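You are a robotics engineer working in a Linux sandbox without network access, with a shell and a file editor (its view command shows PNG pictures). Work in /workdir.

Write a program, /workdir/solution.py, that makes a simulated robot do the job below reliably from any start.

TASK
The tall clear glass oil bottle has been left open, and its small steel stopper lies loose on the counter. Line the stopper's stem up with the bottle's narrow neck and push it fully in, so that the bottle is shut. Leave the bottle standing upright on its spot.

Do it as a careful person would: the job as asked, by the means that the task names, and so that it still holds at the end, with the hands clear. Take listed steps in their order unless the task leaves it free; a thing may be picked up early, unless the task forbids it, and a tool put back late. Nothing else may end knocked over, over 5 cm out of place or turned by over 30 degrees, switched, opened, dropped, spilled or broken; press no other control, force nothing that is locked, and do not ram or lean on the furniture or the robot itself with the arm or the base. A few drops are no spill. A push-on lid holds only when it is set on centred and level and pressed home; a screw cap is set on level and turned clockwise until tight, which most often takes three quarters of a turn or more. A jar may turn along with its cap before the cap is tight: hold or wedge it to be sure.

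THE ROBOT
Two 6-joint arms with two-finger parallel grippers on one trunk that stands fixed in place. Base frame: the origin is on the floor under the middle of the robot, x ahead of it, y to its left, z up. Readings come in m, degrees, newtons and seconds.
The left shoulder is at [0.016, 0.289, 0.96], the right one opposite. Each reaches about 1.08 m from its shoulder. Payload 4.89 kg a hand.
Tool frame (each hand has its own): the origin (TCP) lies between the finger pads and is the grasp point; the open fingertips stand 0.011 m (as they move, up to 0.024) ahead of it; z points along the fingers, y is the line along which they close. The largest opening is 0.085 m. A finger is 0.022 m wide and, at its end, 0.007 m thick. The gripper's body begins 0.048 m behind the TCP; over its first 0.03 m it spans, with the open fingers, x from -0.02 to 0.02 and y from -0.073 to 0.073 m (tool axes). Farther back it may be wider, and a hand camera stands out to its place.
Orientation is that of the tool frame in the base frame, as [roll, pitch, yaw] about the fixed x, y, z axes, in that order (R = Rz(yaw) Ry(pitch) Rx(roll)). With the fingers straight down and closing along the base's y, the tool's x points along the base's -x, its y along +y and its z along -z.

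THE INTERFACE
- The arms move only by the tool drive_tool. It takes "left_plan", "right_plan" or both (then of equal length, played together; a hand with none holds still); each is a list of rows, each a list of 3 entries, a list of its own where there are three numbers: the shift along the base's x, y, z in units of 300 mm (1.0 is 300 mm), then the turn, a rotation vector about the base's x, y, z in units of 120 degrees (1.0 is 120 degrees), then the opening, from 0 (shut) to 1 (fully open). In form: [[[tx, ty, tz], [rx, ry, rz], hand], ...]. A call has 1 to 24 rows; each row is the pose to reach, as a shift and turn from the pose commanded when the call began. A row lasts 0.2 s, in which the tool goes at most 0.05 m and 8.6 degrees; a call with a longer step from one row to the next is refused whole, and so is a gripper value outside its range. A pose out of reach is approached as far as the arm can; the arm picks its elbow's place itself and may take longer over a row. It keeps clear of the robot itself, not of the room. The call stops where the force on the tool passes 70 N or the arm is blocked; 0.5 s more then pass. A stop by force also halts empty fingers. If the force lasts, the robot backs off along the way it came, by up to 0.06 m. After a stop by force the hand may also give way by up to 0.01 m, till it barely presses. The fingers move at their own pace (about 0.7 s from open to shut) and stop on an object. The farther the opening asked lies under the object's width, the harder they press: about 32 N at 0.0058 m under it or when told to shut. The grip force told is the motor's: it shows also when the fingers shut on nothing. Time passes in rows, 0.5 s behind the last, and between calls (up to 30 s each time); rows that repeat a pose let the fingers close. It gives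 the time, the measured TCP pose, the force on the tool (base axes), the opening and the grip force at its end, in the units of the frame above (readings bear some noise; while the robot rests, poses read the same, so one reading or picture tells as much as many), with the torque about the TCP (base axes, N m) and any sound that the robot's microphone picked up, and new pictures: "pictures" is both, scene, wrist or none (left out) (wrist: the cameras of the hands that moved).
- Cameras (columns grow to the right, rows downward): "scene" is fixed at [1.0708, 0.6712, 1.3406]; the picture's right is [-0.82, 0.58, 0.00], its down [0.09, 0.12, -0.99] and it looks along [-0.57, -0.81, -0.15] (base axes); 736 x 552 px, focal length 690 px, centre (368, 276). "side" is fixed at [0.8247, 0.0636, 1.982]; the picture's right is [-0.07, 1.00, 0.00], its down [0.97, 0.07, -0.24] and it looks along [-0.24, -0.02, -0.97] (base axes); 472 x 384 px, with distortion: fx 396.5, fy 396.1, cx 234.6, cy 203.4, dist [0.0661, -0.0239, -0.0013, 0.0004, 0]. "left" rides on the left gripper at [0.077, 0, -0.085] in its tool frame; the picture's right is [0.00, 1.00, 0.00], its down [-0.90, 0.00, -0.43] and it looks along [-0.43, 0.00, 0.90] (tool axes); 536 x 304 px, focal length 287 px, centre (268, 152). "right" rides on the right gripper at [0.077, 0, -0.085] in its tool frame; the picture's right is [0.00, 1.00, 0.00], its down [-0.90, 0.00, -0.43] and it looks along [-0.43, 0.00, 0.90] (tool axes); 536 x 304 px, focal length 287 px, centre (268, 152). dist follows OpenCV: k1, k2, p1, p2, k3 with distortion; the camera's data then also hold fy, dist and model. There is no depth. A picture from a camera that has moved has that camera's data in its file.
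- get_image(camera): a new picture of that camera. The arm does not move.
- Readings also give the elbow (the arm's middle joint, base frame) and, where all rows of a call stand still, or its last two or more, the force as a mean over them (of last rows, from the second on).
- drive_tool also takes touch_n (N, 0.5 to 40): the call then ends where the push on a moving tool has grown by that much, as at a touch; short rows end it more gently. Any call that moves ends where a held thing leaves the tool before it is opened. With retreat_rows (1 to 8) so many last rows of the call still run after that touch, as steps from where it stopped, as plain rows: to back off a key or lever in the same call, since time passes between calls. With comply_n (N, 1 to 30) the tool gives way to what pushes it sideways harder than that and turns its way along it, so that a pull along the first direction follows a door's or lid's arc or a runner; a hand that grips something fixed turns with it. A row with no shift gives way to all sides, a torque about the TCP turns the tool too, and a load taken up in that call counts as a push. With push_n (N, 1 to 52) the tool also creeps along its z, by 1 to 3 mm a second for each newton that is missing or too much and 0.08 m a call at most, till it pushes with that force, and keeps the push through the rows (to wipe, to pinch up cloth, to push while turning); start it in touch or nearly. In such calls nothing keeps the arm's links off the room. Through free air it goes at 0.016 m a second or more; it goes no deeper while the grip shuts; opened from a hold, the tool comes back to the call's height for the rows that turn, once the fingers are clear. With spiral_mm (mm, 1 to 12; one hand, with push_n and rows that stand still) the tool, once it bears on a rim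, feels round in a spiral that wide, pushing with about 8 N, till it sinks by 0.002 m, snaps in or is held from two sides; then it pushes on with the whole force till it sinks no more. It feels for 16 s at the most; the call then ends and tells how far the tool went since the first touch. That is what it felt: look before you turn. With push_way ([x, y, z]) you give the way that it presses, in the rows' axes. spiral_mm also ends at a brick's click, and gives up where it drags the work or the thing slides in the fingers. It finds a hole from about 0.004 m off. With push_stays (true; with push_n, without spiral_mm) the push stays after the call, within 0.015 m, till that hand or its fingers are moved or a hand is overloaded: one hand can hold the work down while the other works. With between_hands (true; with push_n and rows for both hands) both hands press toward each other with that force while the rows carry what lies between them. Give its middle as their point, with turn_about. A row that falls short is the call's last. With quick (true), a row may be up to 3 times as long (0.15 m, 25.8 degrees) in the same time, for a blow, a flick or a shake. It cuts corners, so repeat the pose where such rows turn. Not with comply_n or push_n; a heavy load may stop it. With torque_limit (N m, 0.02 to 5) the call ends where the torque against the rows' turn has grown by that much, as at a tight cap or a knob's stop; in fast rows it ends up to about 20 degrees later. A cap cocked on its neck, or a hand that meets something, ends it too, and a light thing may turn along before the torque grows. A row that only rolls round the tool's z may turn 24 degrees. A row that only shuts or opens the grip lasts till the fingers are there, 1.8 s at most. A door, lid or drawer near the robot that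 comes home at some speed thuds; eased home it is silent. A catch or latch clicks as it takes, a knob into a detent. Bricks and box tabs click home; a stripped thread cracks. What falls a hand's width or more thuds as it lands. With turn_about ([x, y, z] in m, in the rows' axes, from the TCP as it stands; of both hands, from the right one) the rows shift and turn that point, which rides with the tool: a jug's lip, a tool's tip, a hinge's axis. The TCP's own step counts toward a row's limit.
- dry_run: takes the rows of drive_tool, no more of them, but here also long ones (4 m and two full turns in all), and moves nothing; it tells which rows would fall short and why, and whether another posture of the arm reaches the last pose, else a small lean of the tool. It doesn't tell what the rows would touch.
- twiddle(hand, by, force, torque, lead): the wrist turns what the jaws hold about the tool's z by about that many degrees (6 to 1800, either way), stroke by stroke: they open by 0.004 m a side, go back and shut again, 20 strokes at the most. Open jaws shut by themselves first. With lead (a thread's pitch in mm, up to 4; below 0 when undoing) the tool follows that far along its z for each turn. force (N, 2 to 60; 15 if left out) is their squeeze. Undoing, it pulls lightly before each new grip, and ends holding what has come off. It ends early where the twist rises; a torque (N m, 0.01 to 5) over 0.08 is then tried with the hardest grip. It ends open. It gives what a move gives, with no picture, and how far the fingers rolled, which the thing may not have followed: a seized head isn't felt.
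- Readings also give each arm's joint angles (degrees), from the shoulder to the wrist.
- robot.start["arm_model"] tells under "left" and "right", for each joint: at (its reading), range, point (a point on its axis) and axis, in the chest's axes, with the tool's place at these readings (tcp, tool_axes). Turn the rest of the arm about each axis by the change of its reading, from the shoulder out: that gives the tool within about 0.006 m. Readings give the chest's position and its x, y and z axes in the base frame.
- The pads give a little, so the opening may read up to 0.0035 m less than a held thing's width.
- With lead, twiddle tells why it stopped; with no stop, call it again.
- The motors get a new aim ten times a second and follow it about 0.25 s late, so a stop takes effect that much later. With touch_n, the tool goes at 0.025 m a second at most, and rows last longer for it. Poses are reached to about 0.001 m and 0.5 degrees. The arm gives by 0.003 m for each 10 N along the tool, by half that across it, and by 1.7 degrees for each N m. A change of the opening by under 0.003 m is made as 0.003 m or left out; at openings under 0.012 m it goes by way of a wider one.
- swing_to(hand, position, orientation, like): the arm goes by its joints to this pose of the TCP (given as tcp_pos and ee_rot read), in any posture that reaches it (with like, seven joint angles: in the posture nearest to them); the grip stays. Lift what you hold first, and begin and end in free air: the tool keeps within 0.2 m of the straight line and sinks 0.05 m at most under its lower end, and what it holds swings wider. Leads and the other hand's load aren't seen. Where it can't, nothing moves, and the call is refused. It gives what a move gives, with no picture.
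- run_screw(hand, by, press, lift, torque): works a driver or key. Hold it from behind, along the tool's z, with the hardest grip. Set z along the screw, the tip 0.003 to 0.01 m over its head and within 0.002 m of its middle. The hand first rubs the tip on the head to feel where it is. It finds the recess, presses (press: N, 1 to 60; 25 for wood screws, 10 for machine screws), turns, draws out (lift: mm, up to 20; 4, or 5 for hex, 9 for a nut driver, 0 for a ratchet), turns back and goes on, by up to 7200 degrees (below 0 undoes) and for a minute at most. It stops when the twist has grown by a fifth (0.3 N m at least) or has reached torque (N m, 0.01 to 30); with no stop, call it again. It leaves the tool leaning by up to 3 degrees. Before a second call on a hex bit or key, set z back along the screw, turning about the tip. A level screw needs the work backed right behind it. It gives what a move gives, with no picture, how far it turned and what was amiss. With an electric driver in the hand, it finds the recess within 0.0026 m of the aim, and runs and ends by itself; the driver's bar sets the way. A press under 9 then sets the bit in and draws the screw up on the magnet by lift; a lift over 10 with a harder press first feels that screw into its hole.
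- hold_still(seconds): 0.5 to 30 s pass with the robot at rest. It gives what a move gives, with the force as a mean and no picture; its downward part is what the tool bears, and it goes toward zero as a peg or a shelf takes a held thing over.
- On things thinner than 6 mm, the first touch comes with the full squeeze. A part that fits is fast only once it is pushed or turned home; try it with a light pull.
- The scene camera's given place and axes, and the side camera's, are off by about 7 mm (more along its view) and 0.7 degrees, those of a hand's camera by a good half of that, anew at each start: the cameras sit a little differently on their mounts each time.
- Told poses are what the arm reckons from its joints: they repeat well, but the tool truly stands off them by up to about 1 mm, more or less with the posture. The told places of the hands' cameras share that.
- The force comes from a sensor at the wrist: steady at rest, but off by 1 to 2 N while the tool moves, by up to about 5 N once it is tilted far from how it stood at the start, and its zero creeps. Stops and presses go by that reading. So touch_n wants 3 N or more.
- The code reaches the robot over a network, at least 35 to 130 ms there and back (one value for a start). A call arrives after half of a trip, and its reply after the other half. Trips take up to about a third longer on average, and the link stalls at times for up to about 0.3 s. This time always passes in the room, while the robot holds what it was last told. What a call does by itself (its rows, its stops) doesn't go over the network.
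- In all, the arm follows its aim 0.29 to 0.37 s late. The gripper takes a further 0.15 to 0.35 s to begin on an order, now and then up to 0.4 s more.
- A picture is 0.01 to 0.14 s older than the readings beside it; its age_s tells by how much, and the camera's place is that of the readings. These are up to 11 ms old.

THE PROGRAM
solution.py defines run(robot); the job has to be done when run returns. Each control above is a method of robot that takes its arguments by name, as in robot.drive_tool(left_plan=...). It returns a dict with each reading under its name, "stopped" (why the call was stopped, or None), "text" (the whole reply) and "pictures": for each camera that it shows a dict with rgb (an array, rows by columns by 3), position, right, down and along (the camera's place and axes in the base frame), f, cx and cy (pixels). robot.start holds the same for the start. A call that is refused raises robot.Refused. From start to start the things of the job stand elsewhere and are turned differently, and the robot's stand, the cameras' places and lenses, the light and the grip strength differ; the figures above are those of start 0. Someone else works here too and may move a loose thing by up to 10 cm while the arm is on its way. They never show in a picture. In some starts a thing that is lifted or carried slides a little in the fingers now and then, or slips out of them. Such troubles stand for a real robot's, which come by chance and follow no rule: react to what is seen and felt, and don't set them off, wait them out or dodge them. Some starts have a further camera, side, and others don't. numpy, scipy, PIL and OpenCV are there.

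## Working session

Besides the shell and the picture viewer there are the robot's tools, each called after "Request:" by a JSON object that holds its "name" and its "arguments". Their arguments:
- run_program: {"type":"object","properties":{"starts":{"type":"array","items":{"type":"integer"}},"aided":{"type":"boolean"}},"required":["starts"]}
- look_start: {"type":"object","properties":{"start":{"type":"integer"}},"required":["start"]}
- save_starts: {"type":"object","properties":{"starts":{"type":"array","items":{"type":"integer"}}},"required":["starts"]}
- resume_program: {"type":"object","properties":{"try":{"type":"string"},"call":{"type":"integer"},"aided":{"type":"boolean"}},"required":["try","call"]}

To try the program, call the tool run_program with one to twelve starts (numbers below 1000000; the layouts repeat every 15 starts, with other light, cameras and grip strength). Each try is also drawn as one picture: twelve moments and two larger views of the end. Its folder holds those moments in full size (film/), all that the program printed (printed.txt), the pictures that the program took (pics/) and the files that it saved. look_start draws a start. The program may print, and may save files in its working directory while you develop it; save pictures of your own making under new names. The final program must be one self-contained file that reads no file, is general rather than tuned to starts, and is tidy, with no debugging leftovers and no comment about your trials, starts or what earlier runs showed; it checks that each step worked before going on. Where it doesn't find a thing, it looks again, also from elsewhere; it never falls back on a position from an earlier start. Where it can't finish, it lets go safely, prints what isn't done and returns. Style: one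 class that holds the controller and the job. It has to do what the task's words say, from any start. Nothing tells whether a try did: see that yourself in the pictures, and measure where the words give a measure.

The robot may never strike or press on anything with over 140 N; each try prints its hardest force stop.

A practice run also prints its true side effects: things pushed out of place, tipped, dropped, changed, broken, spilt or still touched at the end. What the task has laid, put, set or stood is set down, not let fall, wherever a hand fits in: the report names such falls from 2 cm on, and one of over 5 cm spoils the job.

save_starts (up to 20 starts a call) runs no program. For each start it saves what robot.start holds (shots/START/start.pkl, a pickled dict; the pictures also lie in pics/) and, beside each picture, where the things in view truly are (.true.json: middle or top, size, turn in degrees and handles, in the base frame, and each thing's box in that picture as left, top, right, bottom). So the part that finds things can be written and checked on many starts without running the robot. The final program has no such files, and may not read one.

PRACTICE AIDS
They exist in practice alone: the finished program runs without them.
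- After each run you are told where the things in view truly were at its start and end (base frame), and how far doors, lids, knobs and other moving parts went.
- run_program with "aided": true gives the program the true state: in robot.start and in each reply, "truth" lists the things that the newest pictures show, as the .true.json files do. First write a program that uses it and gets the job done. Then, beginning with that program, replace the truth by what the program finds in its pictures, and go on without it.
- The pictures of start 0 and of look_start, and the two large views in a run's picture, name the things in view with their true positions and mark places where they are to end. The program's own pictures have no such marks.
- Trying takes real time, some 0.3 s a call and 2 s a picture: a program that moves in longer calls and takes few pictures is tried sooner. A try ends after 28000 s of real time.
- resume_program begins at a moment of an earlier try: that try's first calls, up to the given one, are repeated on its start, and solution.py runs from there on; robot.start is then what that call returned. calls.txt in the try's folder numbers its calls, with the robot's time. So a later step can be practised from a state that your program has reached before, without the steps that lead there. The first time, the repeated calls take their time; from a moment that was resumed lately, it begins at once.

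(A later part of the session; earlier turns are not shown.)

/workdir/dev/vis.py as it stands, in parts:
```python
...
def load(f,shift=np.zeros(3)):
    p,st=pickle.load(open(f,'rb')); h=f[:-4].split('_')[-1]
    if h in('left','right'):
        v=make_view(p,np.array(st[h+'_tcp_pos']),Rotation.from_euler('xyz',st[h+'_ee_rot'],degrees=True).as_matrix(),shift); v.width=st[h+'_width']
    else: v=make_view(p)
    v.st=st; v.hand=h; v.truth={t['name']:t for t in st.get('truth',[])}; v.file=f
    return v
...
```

```bash
cd /workdir; sed -n 420,940p dev/main.py
```

```text
                score += 6 * self.tint_step(view, walls[0], 0.7 * band * outward, 0.3)
            height = (lips[:, 2] - COUNTER - BOTTLE_HEIGHT) / 0.002
            return score / len(views) + self.glass_match(views, lips, band, 0.21) - 0.03 * height ** 2

        lip, _ = climb(lambda lips: match(lips, 0.003, 2.0), guess, [0.006, 0.006, 0.002], count=400)
        return climb(lambda lips: match(lips, 0.001, 0.8), lip, [0.001] * 3)

    # ---------------------------------------------------------------- the stopper in pictures

    @staticmethod
    def cap_drop(rots):
        """How far the cap's lowest point lies under its middle."""
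        rise = np.minimum(np.abs(rots[..., 2, 2]), 1)
        return rise * CAP_HEIGHT / 2 + np.sqrt(1 - rise ** 2) * CAP_RADIUS

    def overhang(self, rots):
        """How far the lowest point of cap or spout lies under the cap's middle."""
        return np.maximum(self.cap_drop(rots), SPOUT_RADIUS - rots[..., 2, :] @ SPOUT[-1])

    def outline(self, eye, centres, rots):
        """Points and tangents on the stopper's edges as seen from eye, for many poses."""
        axes = rots[:, :, 2]
        face = np.sign(dot(eye - centres, axes)) * axes * CAP_HEIGHT / 2
        inner = np.where(dot(face, axes) < 0, MOUTH_RADIUS, TOP_RADIUS)
        root, knee, tip = (centres + rots @ point for point in SPOUT)
        parts = [self.hoop(eye, centres + face, axes, CAP_RADIUS, 172, 24),
                 self.hoop(eye, centres + face, axes, inner[:, None], 165, 12),
                 self.hoop(eye, centres - face, axes, CAP_RADIUS, 75, 10),
                 self.tube(eye, centres - face, centres + face, CAP_RADIUS, 5),
                 self.tube(eye, root, knee, SPOUT_RADIUS, 5),
                 self.tube(eye, knee, tip, SPOUT_RADIUS, 5),
                 self.hoop(eye, tip, unit(tip - knee), SPOUT_RADIUS, 150, 6)]
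        return [np.hstack(part) for part in zip(*parts)]

    def in_sight(self, eye, centre, rot, grip):
        """Which outline points are hidden neither by the cap nor by the fingers at pose grip."""
        points = self.outline(eye, centre[None], rot[None])[0][0]
        rays = points[:, None] + np.arange(0.002, 0.06, 0.001)[:, None] * unit(eye - points)[:, None]
        local = (rays - centre) @ rot
        hidden = ((np.linalg.norm(local[..., :2], axis=2) < MOUTH_RADIUS - 0.001)
                  & (np.abs(local[..., 2]) < CAP_HEIGHT / 2 - 0.002))
        if grip is not None:
            x, y, z = np.moveaxis((rays - grip[0]) @ grip[1], 2, 0)
            hidden |= ((np.abs(x) < FINGER_HALF_WIDTH + 0.001) & (z < FINGER_REACH + 0.001)
                       & (np.abs(np.abs(y) - CAP_RADIUS - 0.007) < 0.007))
        return ~hidden.any(axis=1)

    def outline_match(self, views, outlines, masks, blur):
        """How well (up to 1) the pictures show every part of the stopper's outline, for many poses."""
        sums, counts = 0.8, 2
        for view, outline, mask in zip(views, outlines, masks):
            sums = sums + np.tanh(self.edges(view, *outline, blur) / 1.4) @ (OUTLINE_PARTS * mask).T
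            counts = counts + (OUTLINE_PARTS * mask).sum(axis=1)
        return np.exp(np.log(sums / counts) @ [0.35, 0.15, 0.15, 0.35])

    def fit_stopper(self, views, centre, rot, reach, lean, spin, grip=None):
        """Refine the stopper's pose; reach, lean and spin tell how far off the guess may be.

        Between the pads of a tool at pose grip it can neither shift nor lean sideways.
        """
        sideways = rot[:, 1] if grip is None else grip[1][:, 1]
        basis = np.array([np.cross(sideways, rot[:, 2]), sideways, rot[:, 2]])
        spread = np.array([reach, reach, reach, lean, lean, spin], float)
        if grip is not None:
            spread[[1, 3]] = 0.001, 0.5

        def poses(changes):
            turns = Rotation.from_rotvec(changes[:, 3:5] @ basis[:2], degrees=True).as_matrix()
            return centre + changes[:, :3] @ basis, turns @ rot @ frames(0, 0, changes[:, 5])

        def match(changes, blur, masks):
            centres, rots = poses(changes)
            outlines = [self.outline(view.eye, centres, rots) for view in views]
            sunk = np.maximum(COUNTER - 0.003 - centres[:, 2] + self.overhang(rots), 0)
            doubt = 0.001 * np.sum((changes / spread) ** 2, axis=1) + 20 * sunk
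            return self.outline_match(views, outlines, masks, blur) - doubt

        change, fine = np.zeros(6), np.minimum(spread, [0.001, 0.001, 0.001, 2, 2, 15])
        for blur, width, count in ((2.0, spread, 320), (0.8, fine, 160)):
            masks = [self.in_sight(view.eye, *(p[0] for p in poses(change[None])), grip) for view in views]
            change, score = climb(lambda changes: match(changes, blur, masks), change, width, 10, count)
        centres, rots = poses(change[None])
        return SimpleNamespace(centre=centres[0], rot=rots[0], score=score)

    def oddness(self, view, before):
        """Where a picture shows small things; with an earlier picture, only what may be new."""
        tone = cv2.GaussianBlur(view.tone, (0, 0), 0.8)
        odd = np.linalg.norm(tone - np.log(cv2.medianBlur(view.rgb, 31) + 20.0), axis=2)
        if before is not None:
            old = cv2.GaussianBlur(before.tone, (0, 0), 0.8)
            old += np.median(tone - old, axis=(0, 1))
            kernel = np.ones((3, 3))
            change = np.maximum(tone - cv2.dilate(old, kernel), cv2.erode(old, kernel) - tone)
            change = np.linalg.norm(np.maximum(change, 0), axis=2)
            cv2.circle(change, self.project(view, self.free_spot).astype(int).tolist(), 20, 1, -1)
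            odd = np.minimum(odd, 2 * change)
        return cv2.GaussianBlur(np.minimum(odd, 0.6).astype(np.float32), (0, 0), 1)

    def likeliest_spot(self, views, earlier, checked):
        """The place within reach that looks most like a small thing; checked places count less."""
        grid = np.stack(np.meshgrid(COUNTER + np.array([0.015, 0.032]), np.arange(*COUNTER_X, 0.004),
                                    np.arange(*COUNTER_Y, 0.004), indexing="ij"), axis=-1)[..., [1, 2, 0]]
        votes = np.zeros(grid.shape[:3])
        for view, before in zip(views, earlier):
            odd = self.oddness(view, before)
            for layer, points in zip(votes, grid):
                plan = self.sample(odd, self.project(view, points))
                here, around = (cv2.GaussianBlur(plan, (0, 0), width) for width in (2.5, 10))
                layer += np.log((here + 0.02) / (around + 0.02)) / len(views)
        for spot in checked:
            votes -= 0.5 * (np.linalg.norm((grid - spot)[..., :2], axis=-1) < 0.04)
        votes[np.linalg.norm(np.abs(grid[..., :2]) - SHOULDER, axis=-1) > ARM_REACH] = -np.inf
        return grid.reshape(-1, 3)[votes.argmax()]

    def search_stopper(self, views, spot):
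        """The stopper's best pose near spot, standing or lying, on the counter or on a flat thing."""
        steps = np.arange(-0.03, 0.031, 0.003)
        supports = np.column_stack(combinations(spot[0] + steps, spot[1] + steps,
                                                COUNTER + np.arange(0, 0.025, 0.006)))
        rots = np.vstack([frames(np.arange(0, 360, 90), 0, 0),
                          frames(*combinations(np.arange(0, 360, 15), [92, 112], [90])),
                          frames(*combinations(np.arange(0, 360, 30), [135], [90]))])
        guesses = []
        for rot in rots:
            places = supports + self.overhang(rot) * UP
            outlines = [self.outline(view.eye, spot[None], rot[None]) for view in views]
            outlines = [(points - spot + places[:, None], tangents) for points, tangents in outlines]
            masks = [self.in_sight(view.eye, spot, rot, None) for view in views]
            scores = self.outline_match(views, outlines, masks, 2.0)
            guesses.append((scores.max(), places[scores.argmax()], rot))
        guesses.sort(key=lambda guess: -guess[0])
        fits = [self.fit_stopper(views, place, rot, 0.002, 8 if rot[2, 2] < 0.5 else 1, 90)
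                for _, place, rot in guesses[:6]]
        return max(fits, key=lambda fit: fit.score)

    # ---------------------------------------------------------------- finding things

    def to_station(self, hand):
        """Take an empty hand up to its place over the front of the counter."""
        self.opening[hand] = 1.0
        if hand in self.stations:
            self.travel(hand, self.stations[hand])
            return
        start = self.robot.start["pictures"][hand]
        views = [(self.view(start, np.array(start["position"])), self.pose(hand, self.robot.start))]
        self.aim_camera(hand, np.array([0.92, 0, COUNTER + 0.06]), INWARD[hand] * 38, 40, 0.58)
        self.stations[hand] = self.joints(hand)
        self.calibrate(hand, views + [(self.picture(hand), self.pose(hand))])

    def survey(self, side):
        """Look over the counter with both hands: from their stations, or at one side from elsewhere."""
        for hand in OTHER:
            self.to_station(hand)
        if side is not None:
            for hand in OTHER:
                self.aim_camera(hand, np.array([0.92, side, COUNTER + 0.04]), INWARD[hand] * 20, 50, 0.5)
        return [self.picture(hand) for hand in OTHER]

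    def inspect(self, spot, headings):
        """Take two close views of spot; give the stopper's pose if they show it there."""
        for hand in ("left", "right") if spot[1] > -0.2 else ("right", "left"):
            self.to_station(OTHER[hand])
            try:
                views = self.look_twice(hand, spot, headings, (50, 60), 0.19)
            except RuntimeError as trouble:
                print(f"Looking with the other hand: {trouble}.")
                continue
            stopper = self.search_stopper(views, spot)
            stopper.views = views
            return stopper if stopper.score > 0.6 else None
        return None

    def find_things(self):
        """Find the bottle and the loose stopper; where one isn't seen, look again from elsewhere."""
        checked, bottle_seen = [], False
        for turn, side in enumerate((None, None, 0.0, -0.25, 0.25, None)):
            views = self.survey(side)
            lip, score = self.find_bottle(views)
            if score > 0.62:
                self.lip, bottle_seen = lip, True
            if not bottle_seen:
                continue
            earlier = self.first_views if self.first_views and side is None else [None, None]
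            checked.append(self.likeliest_spot(views, earlier, checked))
            stopper = self.inspect(checked[-1], (-10, 35) if turn % 2 else (15, 60))
            if stopper:
                if self.free_spot is None:
                    self.free_spot, self.first_views = stopper.centre, views if side is None else []
                return stopper
        raise LookupError(f"the {'stopper' if bottle_seen else 'bottle'} isn't seen within reach")

    # ---------------------------------------------------------------- planning

    def lowest_point(self, stopper):
        return stopper.centre[2] - self.cap_drop(stopper.rot)

    def grasp_places(self, stopper, rots):
        """Tool places that put the cap between the pads with the fingertips just off its support."""
        support = max(self.lowest_point(stopper), COUNTER)
        across, closing, along = np.moveaxis(rots, 2, 0)
        drop = (FINGER_REACH * -along[:, 2] + FINGER_HALF_WIDTH * np.abs(across[:, 2])
                + 0.028 * np.abs(closing[:, 2]))
        rising = UP - closing[:, 2:] * closing
        tcps = stopper.centre - 0.007 * along
        return tcps + rising / rising[:, 2:] * (support + 0.0008 + drop - tcps[:, 2])[:, None]

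    @staticmethod
    def held(stopper, tcp, rot):
        """The stopper's pose in the tool frame once the pads have centred and squared it."""
        centre, axes = (stopper.centre - tcp) @ rot, rot.T @ stopper.rot
        square = Rotation.align_vectors([axes[:, 2] * [1, 0, 1]], [axes[:, 2]])[0].as_matrix()
        return SimpleNamespace(centre=centre * [1, 0, 1], rot=square @ axes)

    def plan_seating(self, hand, held):
        """A posture that holds the stopper upright over the neck with room to press it home."""
        upright = Rotation.align_vectors([UP], [held.rot[:, 2]])[0].as_matrix()
        rots = frames(np.arange(0, 360, 5), 0, 0) @ upright
        seated = self.lip + (CAP_HEIGHT / 2 - SEATED_DEPTH) * UP - rots @ held.centre
        stages = [seated + (HOVER + SEATED_DEPTH) * UP, seated, seated - 0.07 * rots[:, :, 2]]
        joints, usable = self.solve(hand, np.vstack(stages), np.vstack([rots] * 3))
        room = self.gaps(hand, joints, READY)[:, FINGER_BALLS:].min(axis=(1, 2))
        joints = joints.reshape(3, -1, 7)
        usable = (usable & (room > 0.004)).reshape(3, -1).all(axis=0) & (np.ptp(joints[..., 6], axis=0) < 40)
        if not usable.any():
            return None
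        headings = np.degrees(np.arctan2(rots[:, 1, 2], rots[:, 0, 2]))
        cost = (np.abs(headings - INWARD[hand] * 45) + np.maximum(np.abs(joints[0, :, 6]) - 160, 0)
                + 2 * np.maximum(30 - joints[0, :, 3], 0))
        return joints[0, usable][cost[usable].argmin()]

    def plan_grasp(self, stopper):
        """The best grasp of either hand, preferably one from which the stopper can be seated."""
        axis = stopper.rot[:, 2]
        yaws, leans, pitches = combinations(np.arange(0, 360, 5), [-16, -8, 0, 8, 16], np.arange(115, 246, 5))
        rots = Rotation.from_euler("ZXY", np.c_[yaws, leans, pitches], degrees=True).as_matrix()
        skews = np.abs(90 - angle(rots[:, :, 1], axis))
        keep = (skews < (50 if abs(axis[2]) < 0.7 else 10)) & (rots[:, 0, 2] > -0.3)
        rots, skews, leans = rots[keep], skews[keep], leans[keep]
        tcps = self.grasp_places(stopper, rots)
        base = np.maximum(skews - 4, 0) + np.abs(leans)
        for rot in self.tried:
            base += 25 * (angle(rots[:, :, 2], rot[:, 2]) < 12)
        options = []
        for hand in OTHER:
            joints, usable = self.solve(hand, np.vstack([tcps, tcps - 0.06 * rots[:, :, 2]]), np.vstack([rots] * 2))
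            gaps = self.gaps(hand, joints, READY)
            gaps[:, :FINGER_BALLS, 0] = 1
            counter, bottle = (gaps[..., i].min(axis=1).reshape(2, -1).min(axis=0) for i in (0, 1))
            joints = joints.reshape(2, -1, 7)
            usable = (usable.reshape(2, -1).all(axis=0) & (counter > 0.009) & (bottle > 0.012)
                      & (np.ptp(joints[..., 6], axis=0) < 40))
            easiest = frames(INWARD[hand] * 40, 125, 0)[:, 2]
            cost = (base + 0.3 * angle(rots[:, :, 2], easiest) + 1500 * np.maximum(0.027 - bottle, 0)
                    + (15 if hand == "right" else 0))
            for i in np.flatnonzero(usable):
                options.append(SimpleNamespace(hand=hand, tcp=tcps[i], rot=rots[i], before=joints[1, i],
                                               cost=cost[i], skew=skews[i]))
        best, seatings = None, {}
        for option in sorted(options, key=lambda option: option.cost):
            if best and option.cost > best.cost:
                break
            axis_in_hand = axis @ option.rot
            kind = (option.hand, round(np.degrees(np.arctan2(axis_in_hand[0], axis_in_hand[2])) / 3))
            if option.skew < 22 and kind not in seatings:
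                seatings[kind] = self.plan_seating(option.hand, self.held(stopper, option.tcp, option.rot))
            if option.skew < 22 and seatings[kind] is not None:
                option.cost += 0.06 * np.abs(seatings[kind] - option.before).max()
            else:
                option.cost += 60
            best = option if best is None or option.cost < best.cost else best
        if best is None:
            raise RuntimeError("neither hand can reach the stopper")
        return best

    # ---------------------------------------------------------------- the steps

    def width(self):
        return self.state[f"{self.grip.hand}_width"]

    def check_hold(self):
        if abs(self.width() - 2 * CAP_RADIUS) > 0.003:
            raise RuntimeError("the fingers don't hold the stopper by its cap")

    def locate_again(self, hand, stopper):
        """The stopper's pose as the hand sees it just before it reaches in."""
        view = self.picture(hand)
        again = self.fit_stopper([view], stopper.centre, stopper.rot, 0.003, 2, 10)
        if again.score < 0.5:
            raise RuntimeError("the stopper is no longer where it lay")
        lowest = self.lowest_point(stopper)
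        rise = (COUNTER if lowest < COUNTER + 0.007 else lowest) - self.lowest_point(again)
        sight = again.centre - view.eye
        again.centre = again.centre + sight * rise / sight[2]
        return again

    def close_on(self, hand, stopper, rot):
        """Reach in from just in front of the stopper and shut the fingers on its cap."""
        tcp = self.grasp_places(stopper, rot[None])[0]
        self.grip = SimpleNamespace(hand=hand, rot=rot, held=None, lifted=False)
        if not self.move(hand, tcp, rot, step=0.005, touch_n=5):
            if np.linalg.norm(self.pose(hand)[0] - tcp) > 0.009:
                raise RuntimeError("the hand met something on its way to the stopper")
            self.shift(hand, 0.002 * UP)
        self.set_fingers(hand, 0.0)
        if self.width() < 0.003:
            raise RuntimeError("the fingers shut on nothing")
        self.grip.held = self.held(stopper, *self.pose(hand))

    def pick(self, stopper):
        """Take the loose stopper and lift it off its support."""
        grasp = self.plan_grasp(stopper)
        self.to_station(OTHER[grasp.hand])
        self.opening[grasp.hand] = READY if grasp.skew < 22 else 1.0
        self.travel(grasp.hand, grasp.before)
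        stopper = self.locate_again(grasp.hand, stopper)
        self.tried.append(grasp.rot)
        self.close_on(grasp.hand, stopper, grasp.rot)
        self.tried.pop()
        self.grip.lifted = True
        self.shift(grasp.hand, 0.03 * UP, step=0.015)
        self.check_hold()

    def carry(self):
        """Take the held stopper to just over the neck."""
        hand = self.grip.hand
        if self.glass_match([self.picture(OTHER[hand])], self.lip[None], 0.007)[0] < 0.3:
            raise RuntimeError("the bottle is no longer where it stood")
        posture = self.plan_seating(hand, self.grip.held)
        if posture is None:
            raise RuntimeError("the stopper can't be stood on the neck from this grasp")
        self.travel(hand, posture, step=0.025)
        self.check_hold()

    def look_at_neck(self, viewer, headings):
        return self.look_twice(viewer, self.lip + 0.012 * UP, headings, (-12, -12), 0.18)

    def measure(self, headings):
        """Find the neck, and the stopper's pose in the fingers, where it may have slid."""
        held = self.grip.held
        views = self.look_at_neck(OTHER[self.grip.hand], headings)
        self.check_hold()
        lip, score = self.fit_neck(views, self.lip)
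        if score < 1.4:
            raise RuntimeError("the bottle's neck isn't seen under the stopper")
        self.lip = lip
        tcp, rot = self.pose(self.grip.hand)
        fits = [self.fit_stopper(views, tcp + rot @ (held.centre + slide), rot @ held.rot, 0.003, 6, 30, (tcp, rot))
                for slide in ([0, 0, 0], [0, 0, 0.007], [0.006, 0, 0.002], [-0.006, 0, 0.002])]
        fit = max(fits, key=lambda fit: fit.score)
        if fit.score < 0.9:
            raise RuntimeError("the stopper isn't seen well in the fingers")
        mouth = fit.centre - fit.rot[:, 2] * CAP_HEIGHT / 2
        held.rot = self.held(fit, tcp, rot).rot
        held.centre = (mouth - tcp) @ rot + held.rot[:, 2] * CAP_HEIGHT / 2

    def mouth_offset(self):
        """From the bottle's lip to the open end of the held stopper."""
        held, (tcp, rot) = self.grip.held, self.pose(self.grip.hand)
        return tcp + rot @ (held.centre - held.rot[:, 2] * CAP_HEIGHT / 2) - self.lip

    def line_up(self, headings):
        """Bring the stopper upright over the neck, and measure till it is seen to be so."""
        hand, held = self.grip.hand, self.grip.held
        for tolerance in (3, 4, 5, 6):
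            self.measure(headings)
            rot = self.pose(hand)[1]
            axis = rot @ held.rot[:, 2]
            if angle(axis, UP) < tolerance and np.linalg.norm(self.mouth_offset() - HOVER * UP) < 0.015:
                return
            rot = Rotation.align_vectors([UP], [axis])[0].as_matrix() @ rot
            self.move(hand, self.lip + (HOVER + CAP_HEIGHT / 2) * UP - rot @ held.centre, rot, touch_n=6)
            headings = headings[::-1]
        raise RuntimeError("the stopper doesn't come upright over the neck")

    def feel_for_neck(self):
        """Lower the stopper lightly where the neck most likely is, till it slides over the lip.

        Each touch on the rim makes that place less likely. Tells whether the neck was found.
        """
        hand, steps = self.grip.hand, np.linspace(-0.003, 0.003, 31)
        places = np.column_stack(combinations(steps, steps, [0]))
        belief = np.exp(-0.5 * np.sum((places / 0.0011) ** 2, axis=1))
        catches = np.exp(-(cdist(places, places) / 0.0008) ** 4)
        self.shift(hand, 0.006 * UP - self.mouth_offset(), step=0.005, touch_n=4)
        for _ in range(8):
            if self.mouth_offset()[2] > 0.008:
                break
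            self.shift(hand, places[(catches @ belief).argmax()] + 0.003 * UP - self.mouth_offset())
            self.shift(hand, -0.010 * UP, step=0.002, touch_n=4)
            self.check_hold()
            offset = self.mouth_offset()
            if offset[2] < -0.004:
                return True
            if offset[2] > 0.003:
                break
            belief *= 1 - 0.9 * np.exp(-(np.linalg.norm((places - offset)[:, :2], axis=1) / 0.0008) ** 4)
        return False

    def seat(self):
        """Slide the held stopper over the neck."""
        hand = self.grip.hand
        self.seating = self.grip
        for headings in ((65, 5), (0, 50), (60, 15)):
            self.line_up(headings)
            if self.feel_for_neck():
                self.grip.lifted, self.grip.rot = False, self.pose(hand)[1]
                return
            self.shift(hand, (HOVER - min(self.mouth_offset()[2], 0)) * UP)
        raise RuntimeError("the stopper doesn't find the neck")

    def press(self):
        """Push the stopper straight down, harder if need be, till it snaps home."""
        hand = self.grip.hand
        free = self.state[f"{hand}_ft_force"][2]
        for force in (22, 35):
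            load = self.state[f"{hand}_ft_force"][2] - free
            way = np.clip(self.mouth_offset()[2] + SEATED_DEPTH + 0.014, 0.006, 0.03)
            self.shift(hand, -way * UP, step=0.002, touch_n=float(np.clip(force - load, 5, 40)))
            if "snap" in str(self.state.get("heard")):
                self.pressed_home = True
                break
        self.shift(hand, 0.00015 * max(self.state[f"{hand}_ft_force"][2] - free - 3, 0) * UP)

    def press_again(self, stopper):
        """Take hold of the stopper where it sits on the neck, and press it once more."""
        hand = self.seating.hand
        posture = self.plan_seating(hand, self.seating.held)
        if posture is None:
            raise RuntimeError("the stopper can't be reached on the neck")
        rot = self.chain(hand, posture[None])[1]
        joints, _ = self.solve(hand, self.grasp_places(stopper, rot) - 0.06 * rot[:, :, 2], rot)
        self.opening[hand] = READY
        self.travel(hand, joints[0])
        self.close_on(hand, stopper, rot[0])
        self.check_hold()
        self.press()

    def set_down(self):
        """Put what the hand carries on the counter, where the stopper was first found."""
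        hand = self.grip.hand
        rots = frames(np.arange(0, 360, 5), 0, 0) @ self.grip.rot
        resting = SimpleNamespace(centre=self.free_spot * [1, 1, 0] + (COUNTER + CAP_HEIGHT / 2) * UP, rot=np.eye(3))
        tcps = self.grasp_places(resting, rots)
        joints, usable = self.solve(hand, np.vstack([tcps + 0.07 * UP, tcps]), np.vstack([rots] * 2))
        usable &= self.gaps(hand, joints, READY)[..., 1].min(axis=1) > 0.012
        usable, joints = usable.reshape(2, -1).all(axis=0), joints[:len(rots)]
        if not usable.any():
            raise RuntimeError("there is no place within reach to put the stopper")
        headings = np.degrees(np.arctan2(rots[:, 1, 2], rots[:, 0, 2]))
        cost = np.abs(headings - INWARD[hand] * 15) + 0.5 * np.abs(joints - self.joints(hand)).max(axis=1)
        self.to_station(OTHER[hand])
        self.travel(hand, joints[usable][cost[usable].argmin()], step=0.025)
        self.shift(hand, -0.076 * UP, step=0.004, touch_n=3)

    def let_go(self):
        """Open the working hand and draw it back; a carried stopper is set down first."""
        if self.grip is None:
            return
        hand = self.grip.hand
        if self.grip.lifted and self.width() > 0.003:
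            try:
                self.set_down()
            except RuntimeError:
                if self.width() > 0.003:
                    raise
        self.grip = None
        self.set_fingers(hand, max(READY, min(self.state[f"{hand}_width"] / FULL_OPENING + 0.25, 1.0)))
        self.shift(hand, -0.07 * self.pose(hand)[1][:, 2], touch_n=10)

    def stopper_on_neck(self):
        """The stopper's pose, with its depth over the lip, if side views show it on the bottle."""
        views = self.look_at_neck(OTHER[self.seating.hand], (5, 45))
        fits = [self.fit_stopper(views, self.lip + (CAP_HEIGHT / 2 - depth) * UP, frames(0, 0, spin), 0.002, 3, 60)
                for depth, spin in zip(*combinations([SEATED_DEPTH, 0.008], [0, 120, 240]))]
        fit = max(fits, key=lambda fit: fit.score)
        fit.depth = self.lip[2] - fit.centre[2] + CAP_HEIGHT / 2
        return fit if fit.score > 0.74 else None

    def advance(self):
        """Do what is left to do, as things stand; tell whether the bottle is seen to be shut."""
        self.let_go()
        stopper = self.stopper_on_neck() if self.seating else None
        if stopper is None:
            self.seating, self.pressed_home = None, False
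            self.pick(self.find_things())
            self.carry()
            self.seat()
            self.press()
        elif self.pressed_home and stopper.depth > SEATED_DEPTH - 0.003:
            return True
        else:
            self.press_again(stopper)
        return False

    def run(self):
        shut = False
        for _ in range(ATTEMPTS):
            try:
                shut = self.advance()
            except (RuntimeError, self.robot.Refused) as trouble:
                print(f"Trying again: {trouble}.")
            except LookupError as trouble:
                print(f"Giving up: {trouble}.")
                break
            if shut:
                break
        try:
            self.let_go()
            for hand in ("right", "left"):
                self.to_station(hand)
        except (RuntimeError, self.robot.Refused) as trouble:
            print(f"The hands aren't back at their stations: {trouble}.")
        print("The bottle is shut." if shut else "Not done: the stopper isn't seen to be home in the bottle.")


def run(robot):
    BottleCloser(robot).run()
```

```bash
cd /workdir; cat dev/wrap.py; cat dev/e9.py; cat dev/build.sh; cat dev/off.py; cat dev/t_score.py
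```

```text
import pickle, time, traceback
np.set_printoptions(precision=4, suppress=True, linewidth=200)
class Dev(BottleCloser):
    def __init__(s, robot):
        s.logf=open('log.txt','w'); s.n=0; s.truth={}; s.events=[]
        get=robot.get_image; drive=robot.drive_tool
        class R:
            start=robot.start; Refused=robot.Refused
            def __getattr__(_,k): return getattr(robot,k)
            def get_image(_,camera):
                r=get(camera=camera); s.last=r
                for t in r.get('truth',[]): s.truth[t['name']]=t
                return r
            def drive_tool(_,**k):
                r=drive(**k); h='left' if 'left_plan' in k else 'right'
                s.log(' drive',h,len(k[h+'_plan']),{a:b for a,b in k.items() if 'plan' not in a} or '',r['time'],r[h+'_tcp_pos'],r[h+'_ee_rot'],'F',r[h+'_ft_force'],'w',r[h+'_width'],(r['stopped'] or '')[:70],r.get('heard',''))
                return r
        super().__init__(R())
        pickle.dump(robot.start,open('start.pkl','wb'))
    def log(s,*a): print(*a,file=s.logf,flush=True)
    def picture(s,c):
        v=super().picture(c); v.id=s.n; v.camera=c
        v.truth={t['name']:t for t in s.last.get('truth',[])}; v.poses={h:s.pose(h) for h in OTHER}
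        pickle.dump(dict(shot=s.last['pictures'][c],eye=v.eye,camera=c,truth=v.truth,poses=v.poses),open(f'v{s.n:03d}.pkl','wb'))
        s.log('pic',s.n,c,v.eye,v.axes[2],[(t['centre'],t['yaw'],t['tilt']) for k,t in v.truth.items() if 'bottle' in k]); s.n+=1
        return v
def _strip(a):
    if isinstance(a,SimpleNamespace): return ('view',a.id,a.eye) if hasattr(a,'tone') and hasattr(a,'id') else ({k:_strip(b) for k,b in vars(a).items()} if not hasattr(a,'tone') else 'view')
    if isinstance(a,(list,tuple)): return [_strip(b) for b in a]
    return a
def _short(a):
    if isinstance(a,SimpleNamespace): return f'v{getattr(a,"id","")}' if hasattr(a,'tone') else '{'+' '.join(f'{k}={_short(b)}' for k,b in vars(a).items() if k not in('views','stopper'))+'}'
    if isinstance(a,(list,tuple)): return '('+' '.join(_short(b) for b in a)+')'
    if isinstance(a,np.ndarray): return 'z'+str(a[:,2].round(3)) if a.shape==(3,3) else str(a.round(4 if a.size<7 else 0))
    return f'{a:.4g}' if isinstance(a,(float,np.floating)) else str(a)
def _trace(name):
    f=getattr(BottleCloser,name,None)
    if f is None: return
    def g(s,*a,**k):
        if name=='fit_stopper' and getattr(s,'quiet',0): return f(s,*a,**k)
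        t=time.process_time(); Q=name in('search_stopper','stopper_on_neck'); s.quiet=getattr(s,'quiet',0)+Q
        try: r=f(s,*a,**k)
        except RuntimeError as e: s.log(name,'RAISED',e); raise
        finally: s.quiet-=Q
        s.log(name,_short(a),'->',_short(r),f'[{time.process_time()-t:.1f}s]')
        s.events.append((name,_strip(a),_strip(r))); pickle.dump(s.events,open('events.pkl','wb'))
        return r
    setattr(Dev,name,g)
for _n in 'find_bottle likeliest_spot search_stopper fit_stopper fit_neck plan_grasp locate_again pick carry measure line_up feel_for_neck press press_again set_down stopper_on_neck'.split(): _trace(_n)
def run(robot):
    d=Dev(robot)
    try: d.run()
    except Exception as e: d.log(traceback.format_exc()); print('EXC',repr(e)[:200])
class Drop(Dev):
    dropped=False
    def carry(s):
        if s.dropped: return super().carry()
        s.dropped=True; h=s.grip.hand
        rng=np.random.default_rng(int(abs(s.robot.start['right_tcp_pos'][0]*1e4+s.robot.start['left_tcp_pos'][1]*1e5)))
        for _ in range(200):
            p=np.array([rng.uniform(.84,1.02),rng.uniform(-.2,.2),COUNTER+rng.uniform(.07,.12)])
            if np.linalg.norm((p-s.lip)[:2])<.07: continue
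            R=frames(rng.uniform(-10,30),0,0)@s.grip.rot@frames(0,0,rng.choice([-1,1])*rng.uniform(40,90))
            q,ok=s.solve(h,p[None],R[None])
            if ok[0] and s.gaps(h,q,READY).min()>.02 and abs(q[0,6]-s.joints(h)[6])<130: break
        s.travel(h,q[0]); s.set_fingers(h,READY); s.grip.lifted=False
        raise RuntimeError('TEST drop')
    def picture(s,c):
        v=super().picture(c)
        if s.dropped==True and 'oil bottle stopper' in v.truth:
            t=v.truth['oil bottle stopper']; print('landed',t['centre'],t['tilt']); s.dropped=2
        return v
def run(robot):
    d=Drop(robot)
    try: d.run()
    except Exception as e: d.log(traceback.format_exc()); print('EXC',repr(e)[:200])
cd /workdir; cat dev/main.py dev/wrap.py $1 > solution.py; python3 -c "import solution"; rm -rf __pycache__
import sys; sys.path.insert(0,'dev')
from main import *
import pickle,glob,time
from mont import mont,save
from vis import overlay, RUNS
np.set_printoptions(precision=2,suppress=True,linewidth=170)
class Fake: start=pickle.load(open('shots/0/start.pkl','rb'))
J=BottleCloser(Fake)
CAL=pickle.load(open('dev/calib.pkl','rb'))
def pose(st,h): return np.array(st[h+'_tcp_pos']),Rotation.from_euler('xyz',st[h+'_ee_rot'],degrees=True).as_matrix()
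def old(r,pat):
    out=[]
    for f in sorted(glob.glob(f'{r}/{pat}.pkl')):
        p,st=pickle.load(open(f,'rb')); h=f[:-4].split('_')[-1]; eye=np.array(p['position'])
        if h in OTHER: eye=eye+pose(st,h)[1]@CAL.get((r,h),np.zeros(3))
        v=J.view(p,eye); v.st=st; v.truth={t['name']:t for t in st.get('truth',[])}; out.append(v)
    return out
def draw(v,s,k=240,grip=None,pad=8,extra=None):
    P=J.outline(v.eye,s.centre[None],s.rot[None])[0][0][J.in_sight(v.eye,s.centre,s.rot,grip)]
    return overlay(v,P if extra is None else np.vstack([P,extra]),k,pad=pad)
def lv(r,i):
    d=pickle.load(open(f'{r}/v{i:03d}.pkl','rb')); v=J.view(d['shot'],d['eye']); v.truth=d['truth']; v.poses=d['poses']; v.camera=d['camera']; v.id=i; return v
def events(r): return pickle.load(open(f'{r}/events.pkl','rb'))
def NS(d): return SimpleNamespace(**d)
def vws(r,L):
    out=[]
    for _,i,eye in L: v=lv(r,i); v.eye=eye; out.append(v)
    return out
def neckpts(v,lip): return np.vstack([J.hoop(v.eye,lip[None],UP[None],NECK_RADIUS,90,8)[0][0],J.tube(v.eye,lip[None]-.02*UP,lip[None],NECK_RADIUS,5)[0][0]])
def crop(v,c,r,k,P=None):
    u=J.project(v,c).astype(int); return overlay(v,P if P is not None else c[None],k,[u[0]-r,u[1]-r,u[0]+r,u[1]+r])
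from off import *
import main
def groups(v,st,k=1.3):
    c,R=st.centre[None],st.rot[None]
    P,T=J.outline(v.eye,c,R); e=np.minimum(J.edges(v,P,T,0.8)[0],k)/k; m=J.in_sight(v.eye,st.centre,st.rot,None)
    ax=R[:,:,2]; K=np.hstack([J.hoop(v.eye,c+d*ax,ax,CAP_RADIUS,55,9)[0] for d in(-.005,0,.005)])
    kn=np.minimum(J.edges(v,K,np.broadcast_to(ax[:,None],K.shape),0.5)[0],k).mean()/k
    G=[e[a:b][m[a:b]].mean() if m[a:b].any() else np.nan for a,b in((0,36),(36,46),(46,56),(56,82))]
    return np.array(G+[kn])
def dataset(pats):
    for r in sorted(sum([glob.glob(p) for p in pats],[])):
        for name,a,res in events(r):
            if name=='search_stopper':
                V=vws(r,a[0]); t=V[0].truth.get('oil bottle stopper') or V[1].truth.get('oil bottle stopper')
                yield r,V,a[1],NS(res),t
def err(st,t): 
    if t is None: return 999,999
    return np.linalg.norm(st.centre+st.rot[:,2]*.0213-t['centre'])*1e3, abs(angle(st.rot[:,2],UP)-t['tilt'])
if __name__=='__main__':
  rows=[]
  for r,V,spot,st,t in dataset(['runs/01[567]_*']):
    g=np.nanmean([groups(v,st) for v in V],0); e=err(st,t)
    rows.append((e[0]<14 and e[1]<12,np.exp(np.log(g+.05).mean()),r[5:],V[0].id,round(e[0]),round(e[1]),round(st.score,2),g))
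  for x in sorted(rows,key=lambda x:(x[0],x[1])):
    if not x[0] or x[1]<.5: print(x[0],round(x[1],2),*x[2:])
  print(sum(x[0] for x in rows))
```

```bash
cd /workdir; ls runs | tail -16; grep -n -i "refus\|too long\|row" runs/017_*4/printed.txt | head; grep -n "blocked\|stopped\|force" runs/017_*4/log.txt | head; python3 - <<'E'
import json,glob
for f in sorted(glob.glob('shots/[0-4]/pics/*side.true.json'))[:2]+sorted(glob.glob('shots/[0-4]/pics/*scene.true.json'))[:5]:
    d=json.load(open(f)); 
    L=d if isinstance(d,list) else d.get('things',d)
    print(f)
    for t in L: print('  ',t.get('name'),t.get('centre') or t.get('top'),t.get('size'))
E
```

```text
015_start26
015_start27
016_start0
016_start20
016_start27
016_start45
016_start5
016_start7
017_start1
017_start10
017_start2
017_start3
017_start4
017_start6
017_start8
017_start9
8:Trying again: row 1 steps farther than a row can; nothing moved.
51: drive right 12 {'touch_n': 5} 93.3 [1.0653, -0.1359, 0.9605] [-153.4, -52.2, -26.2] F [-0.5, 1.3, -0.7] w 0.0551 stopped in row 8 (right hand): the force on the tool changed by as muc 
78: drive right 12 {'touch_n': 5} 151.3 [1.0704, -0.1422, 0.9606] [-153.7, -52.1, -11.3] F [-0.3, 0.9, 0.5] w 0.0551 stopped in row 9 (right hand): the force on the tool changed by as muc 
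135: drive right 12 {'touch_n': 5} 273.8 [1.0837, -0.1367, 0.9469] [179.6, -59.8, 35.4] F [-1.1, -0.5, -0.3] w 0.0853 stopped in row 12 (right hand): the force on the tool changed by as mu 
174: drive right 11 {'touch_n': 5} 346.9 [1.05, -0.3368, 0.9561] [-162.1, 28.7, -105.8] F [-3.2, -0.3, -0.5] w 0.0554 stopped in row 11 (right hand): the force on the tool changed by as mu 
200: drive right 12 {'touch_n': 5} 394.5 [1.0538, -0.3367, 0.9548] [-161.7, 28.9, -106.0] F [-2.4, -0.8, -1.1] w 0.0554 stopped in row 12 (right hand): the force on the tool changed by as mu 
shots/0/pics/000_side.true.json
   glass oil bottle [0.887, 0.124, 1.048] [0.062, 0.062, 0.268]
shots/2/pics/000_side.true.json
   glass oil bottle [0.877, 0.16, 1.048] [0.062, 0.062, 0.268]
shots/0/pics/000_scene.true.json
   glass oil bottle [0.887, 0.124, 1.048] [0.062, 0.062, 0.268]
shots/1/pics/000_scene.true.json
   glass oil bottle [0.95, 0.02, 1.048] [0.062, 0.062, 0.268]
shots/2/pics/000_scene.true.json
   glass oil bottle [0.877, 0.16, 1.048] [0.062, 0.062, 0.268]
shots/3/pics/000_scene.true.json
   glass oil bottle [0.915, 0.135, 1.048] [0.062, 0.062, 0.268]
shots/4/pics/000_scene.true.json
   glass oil bottle [0.923, 0.187, 1.048] [0.062, 0.062, 0.268]
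```

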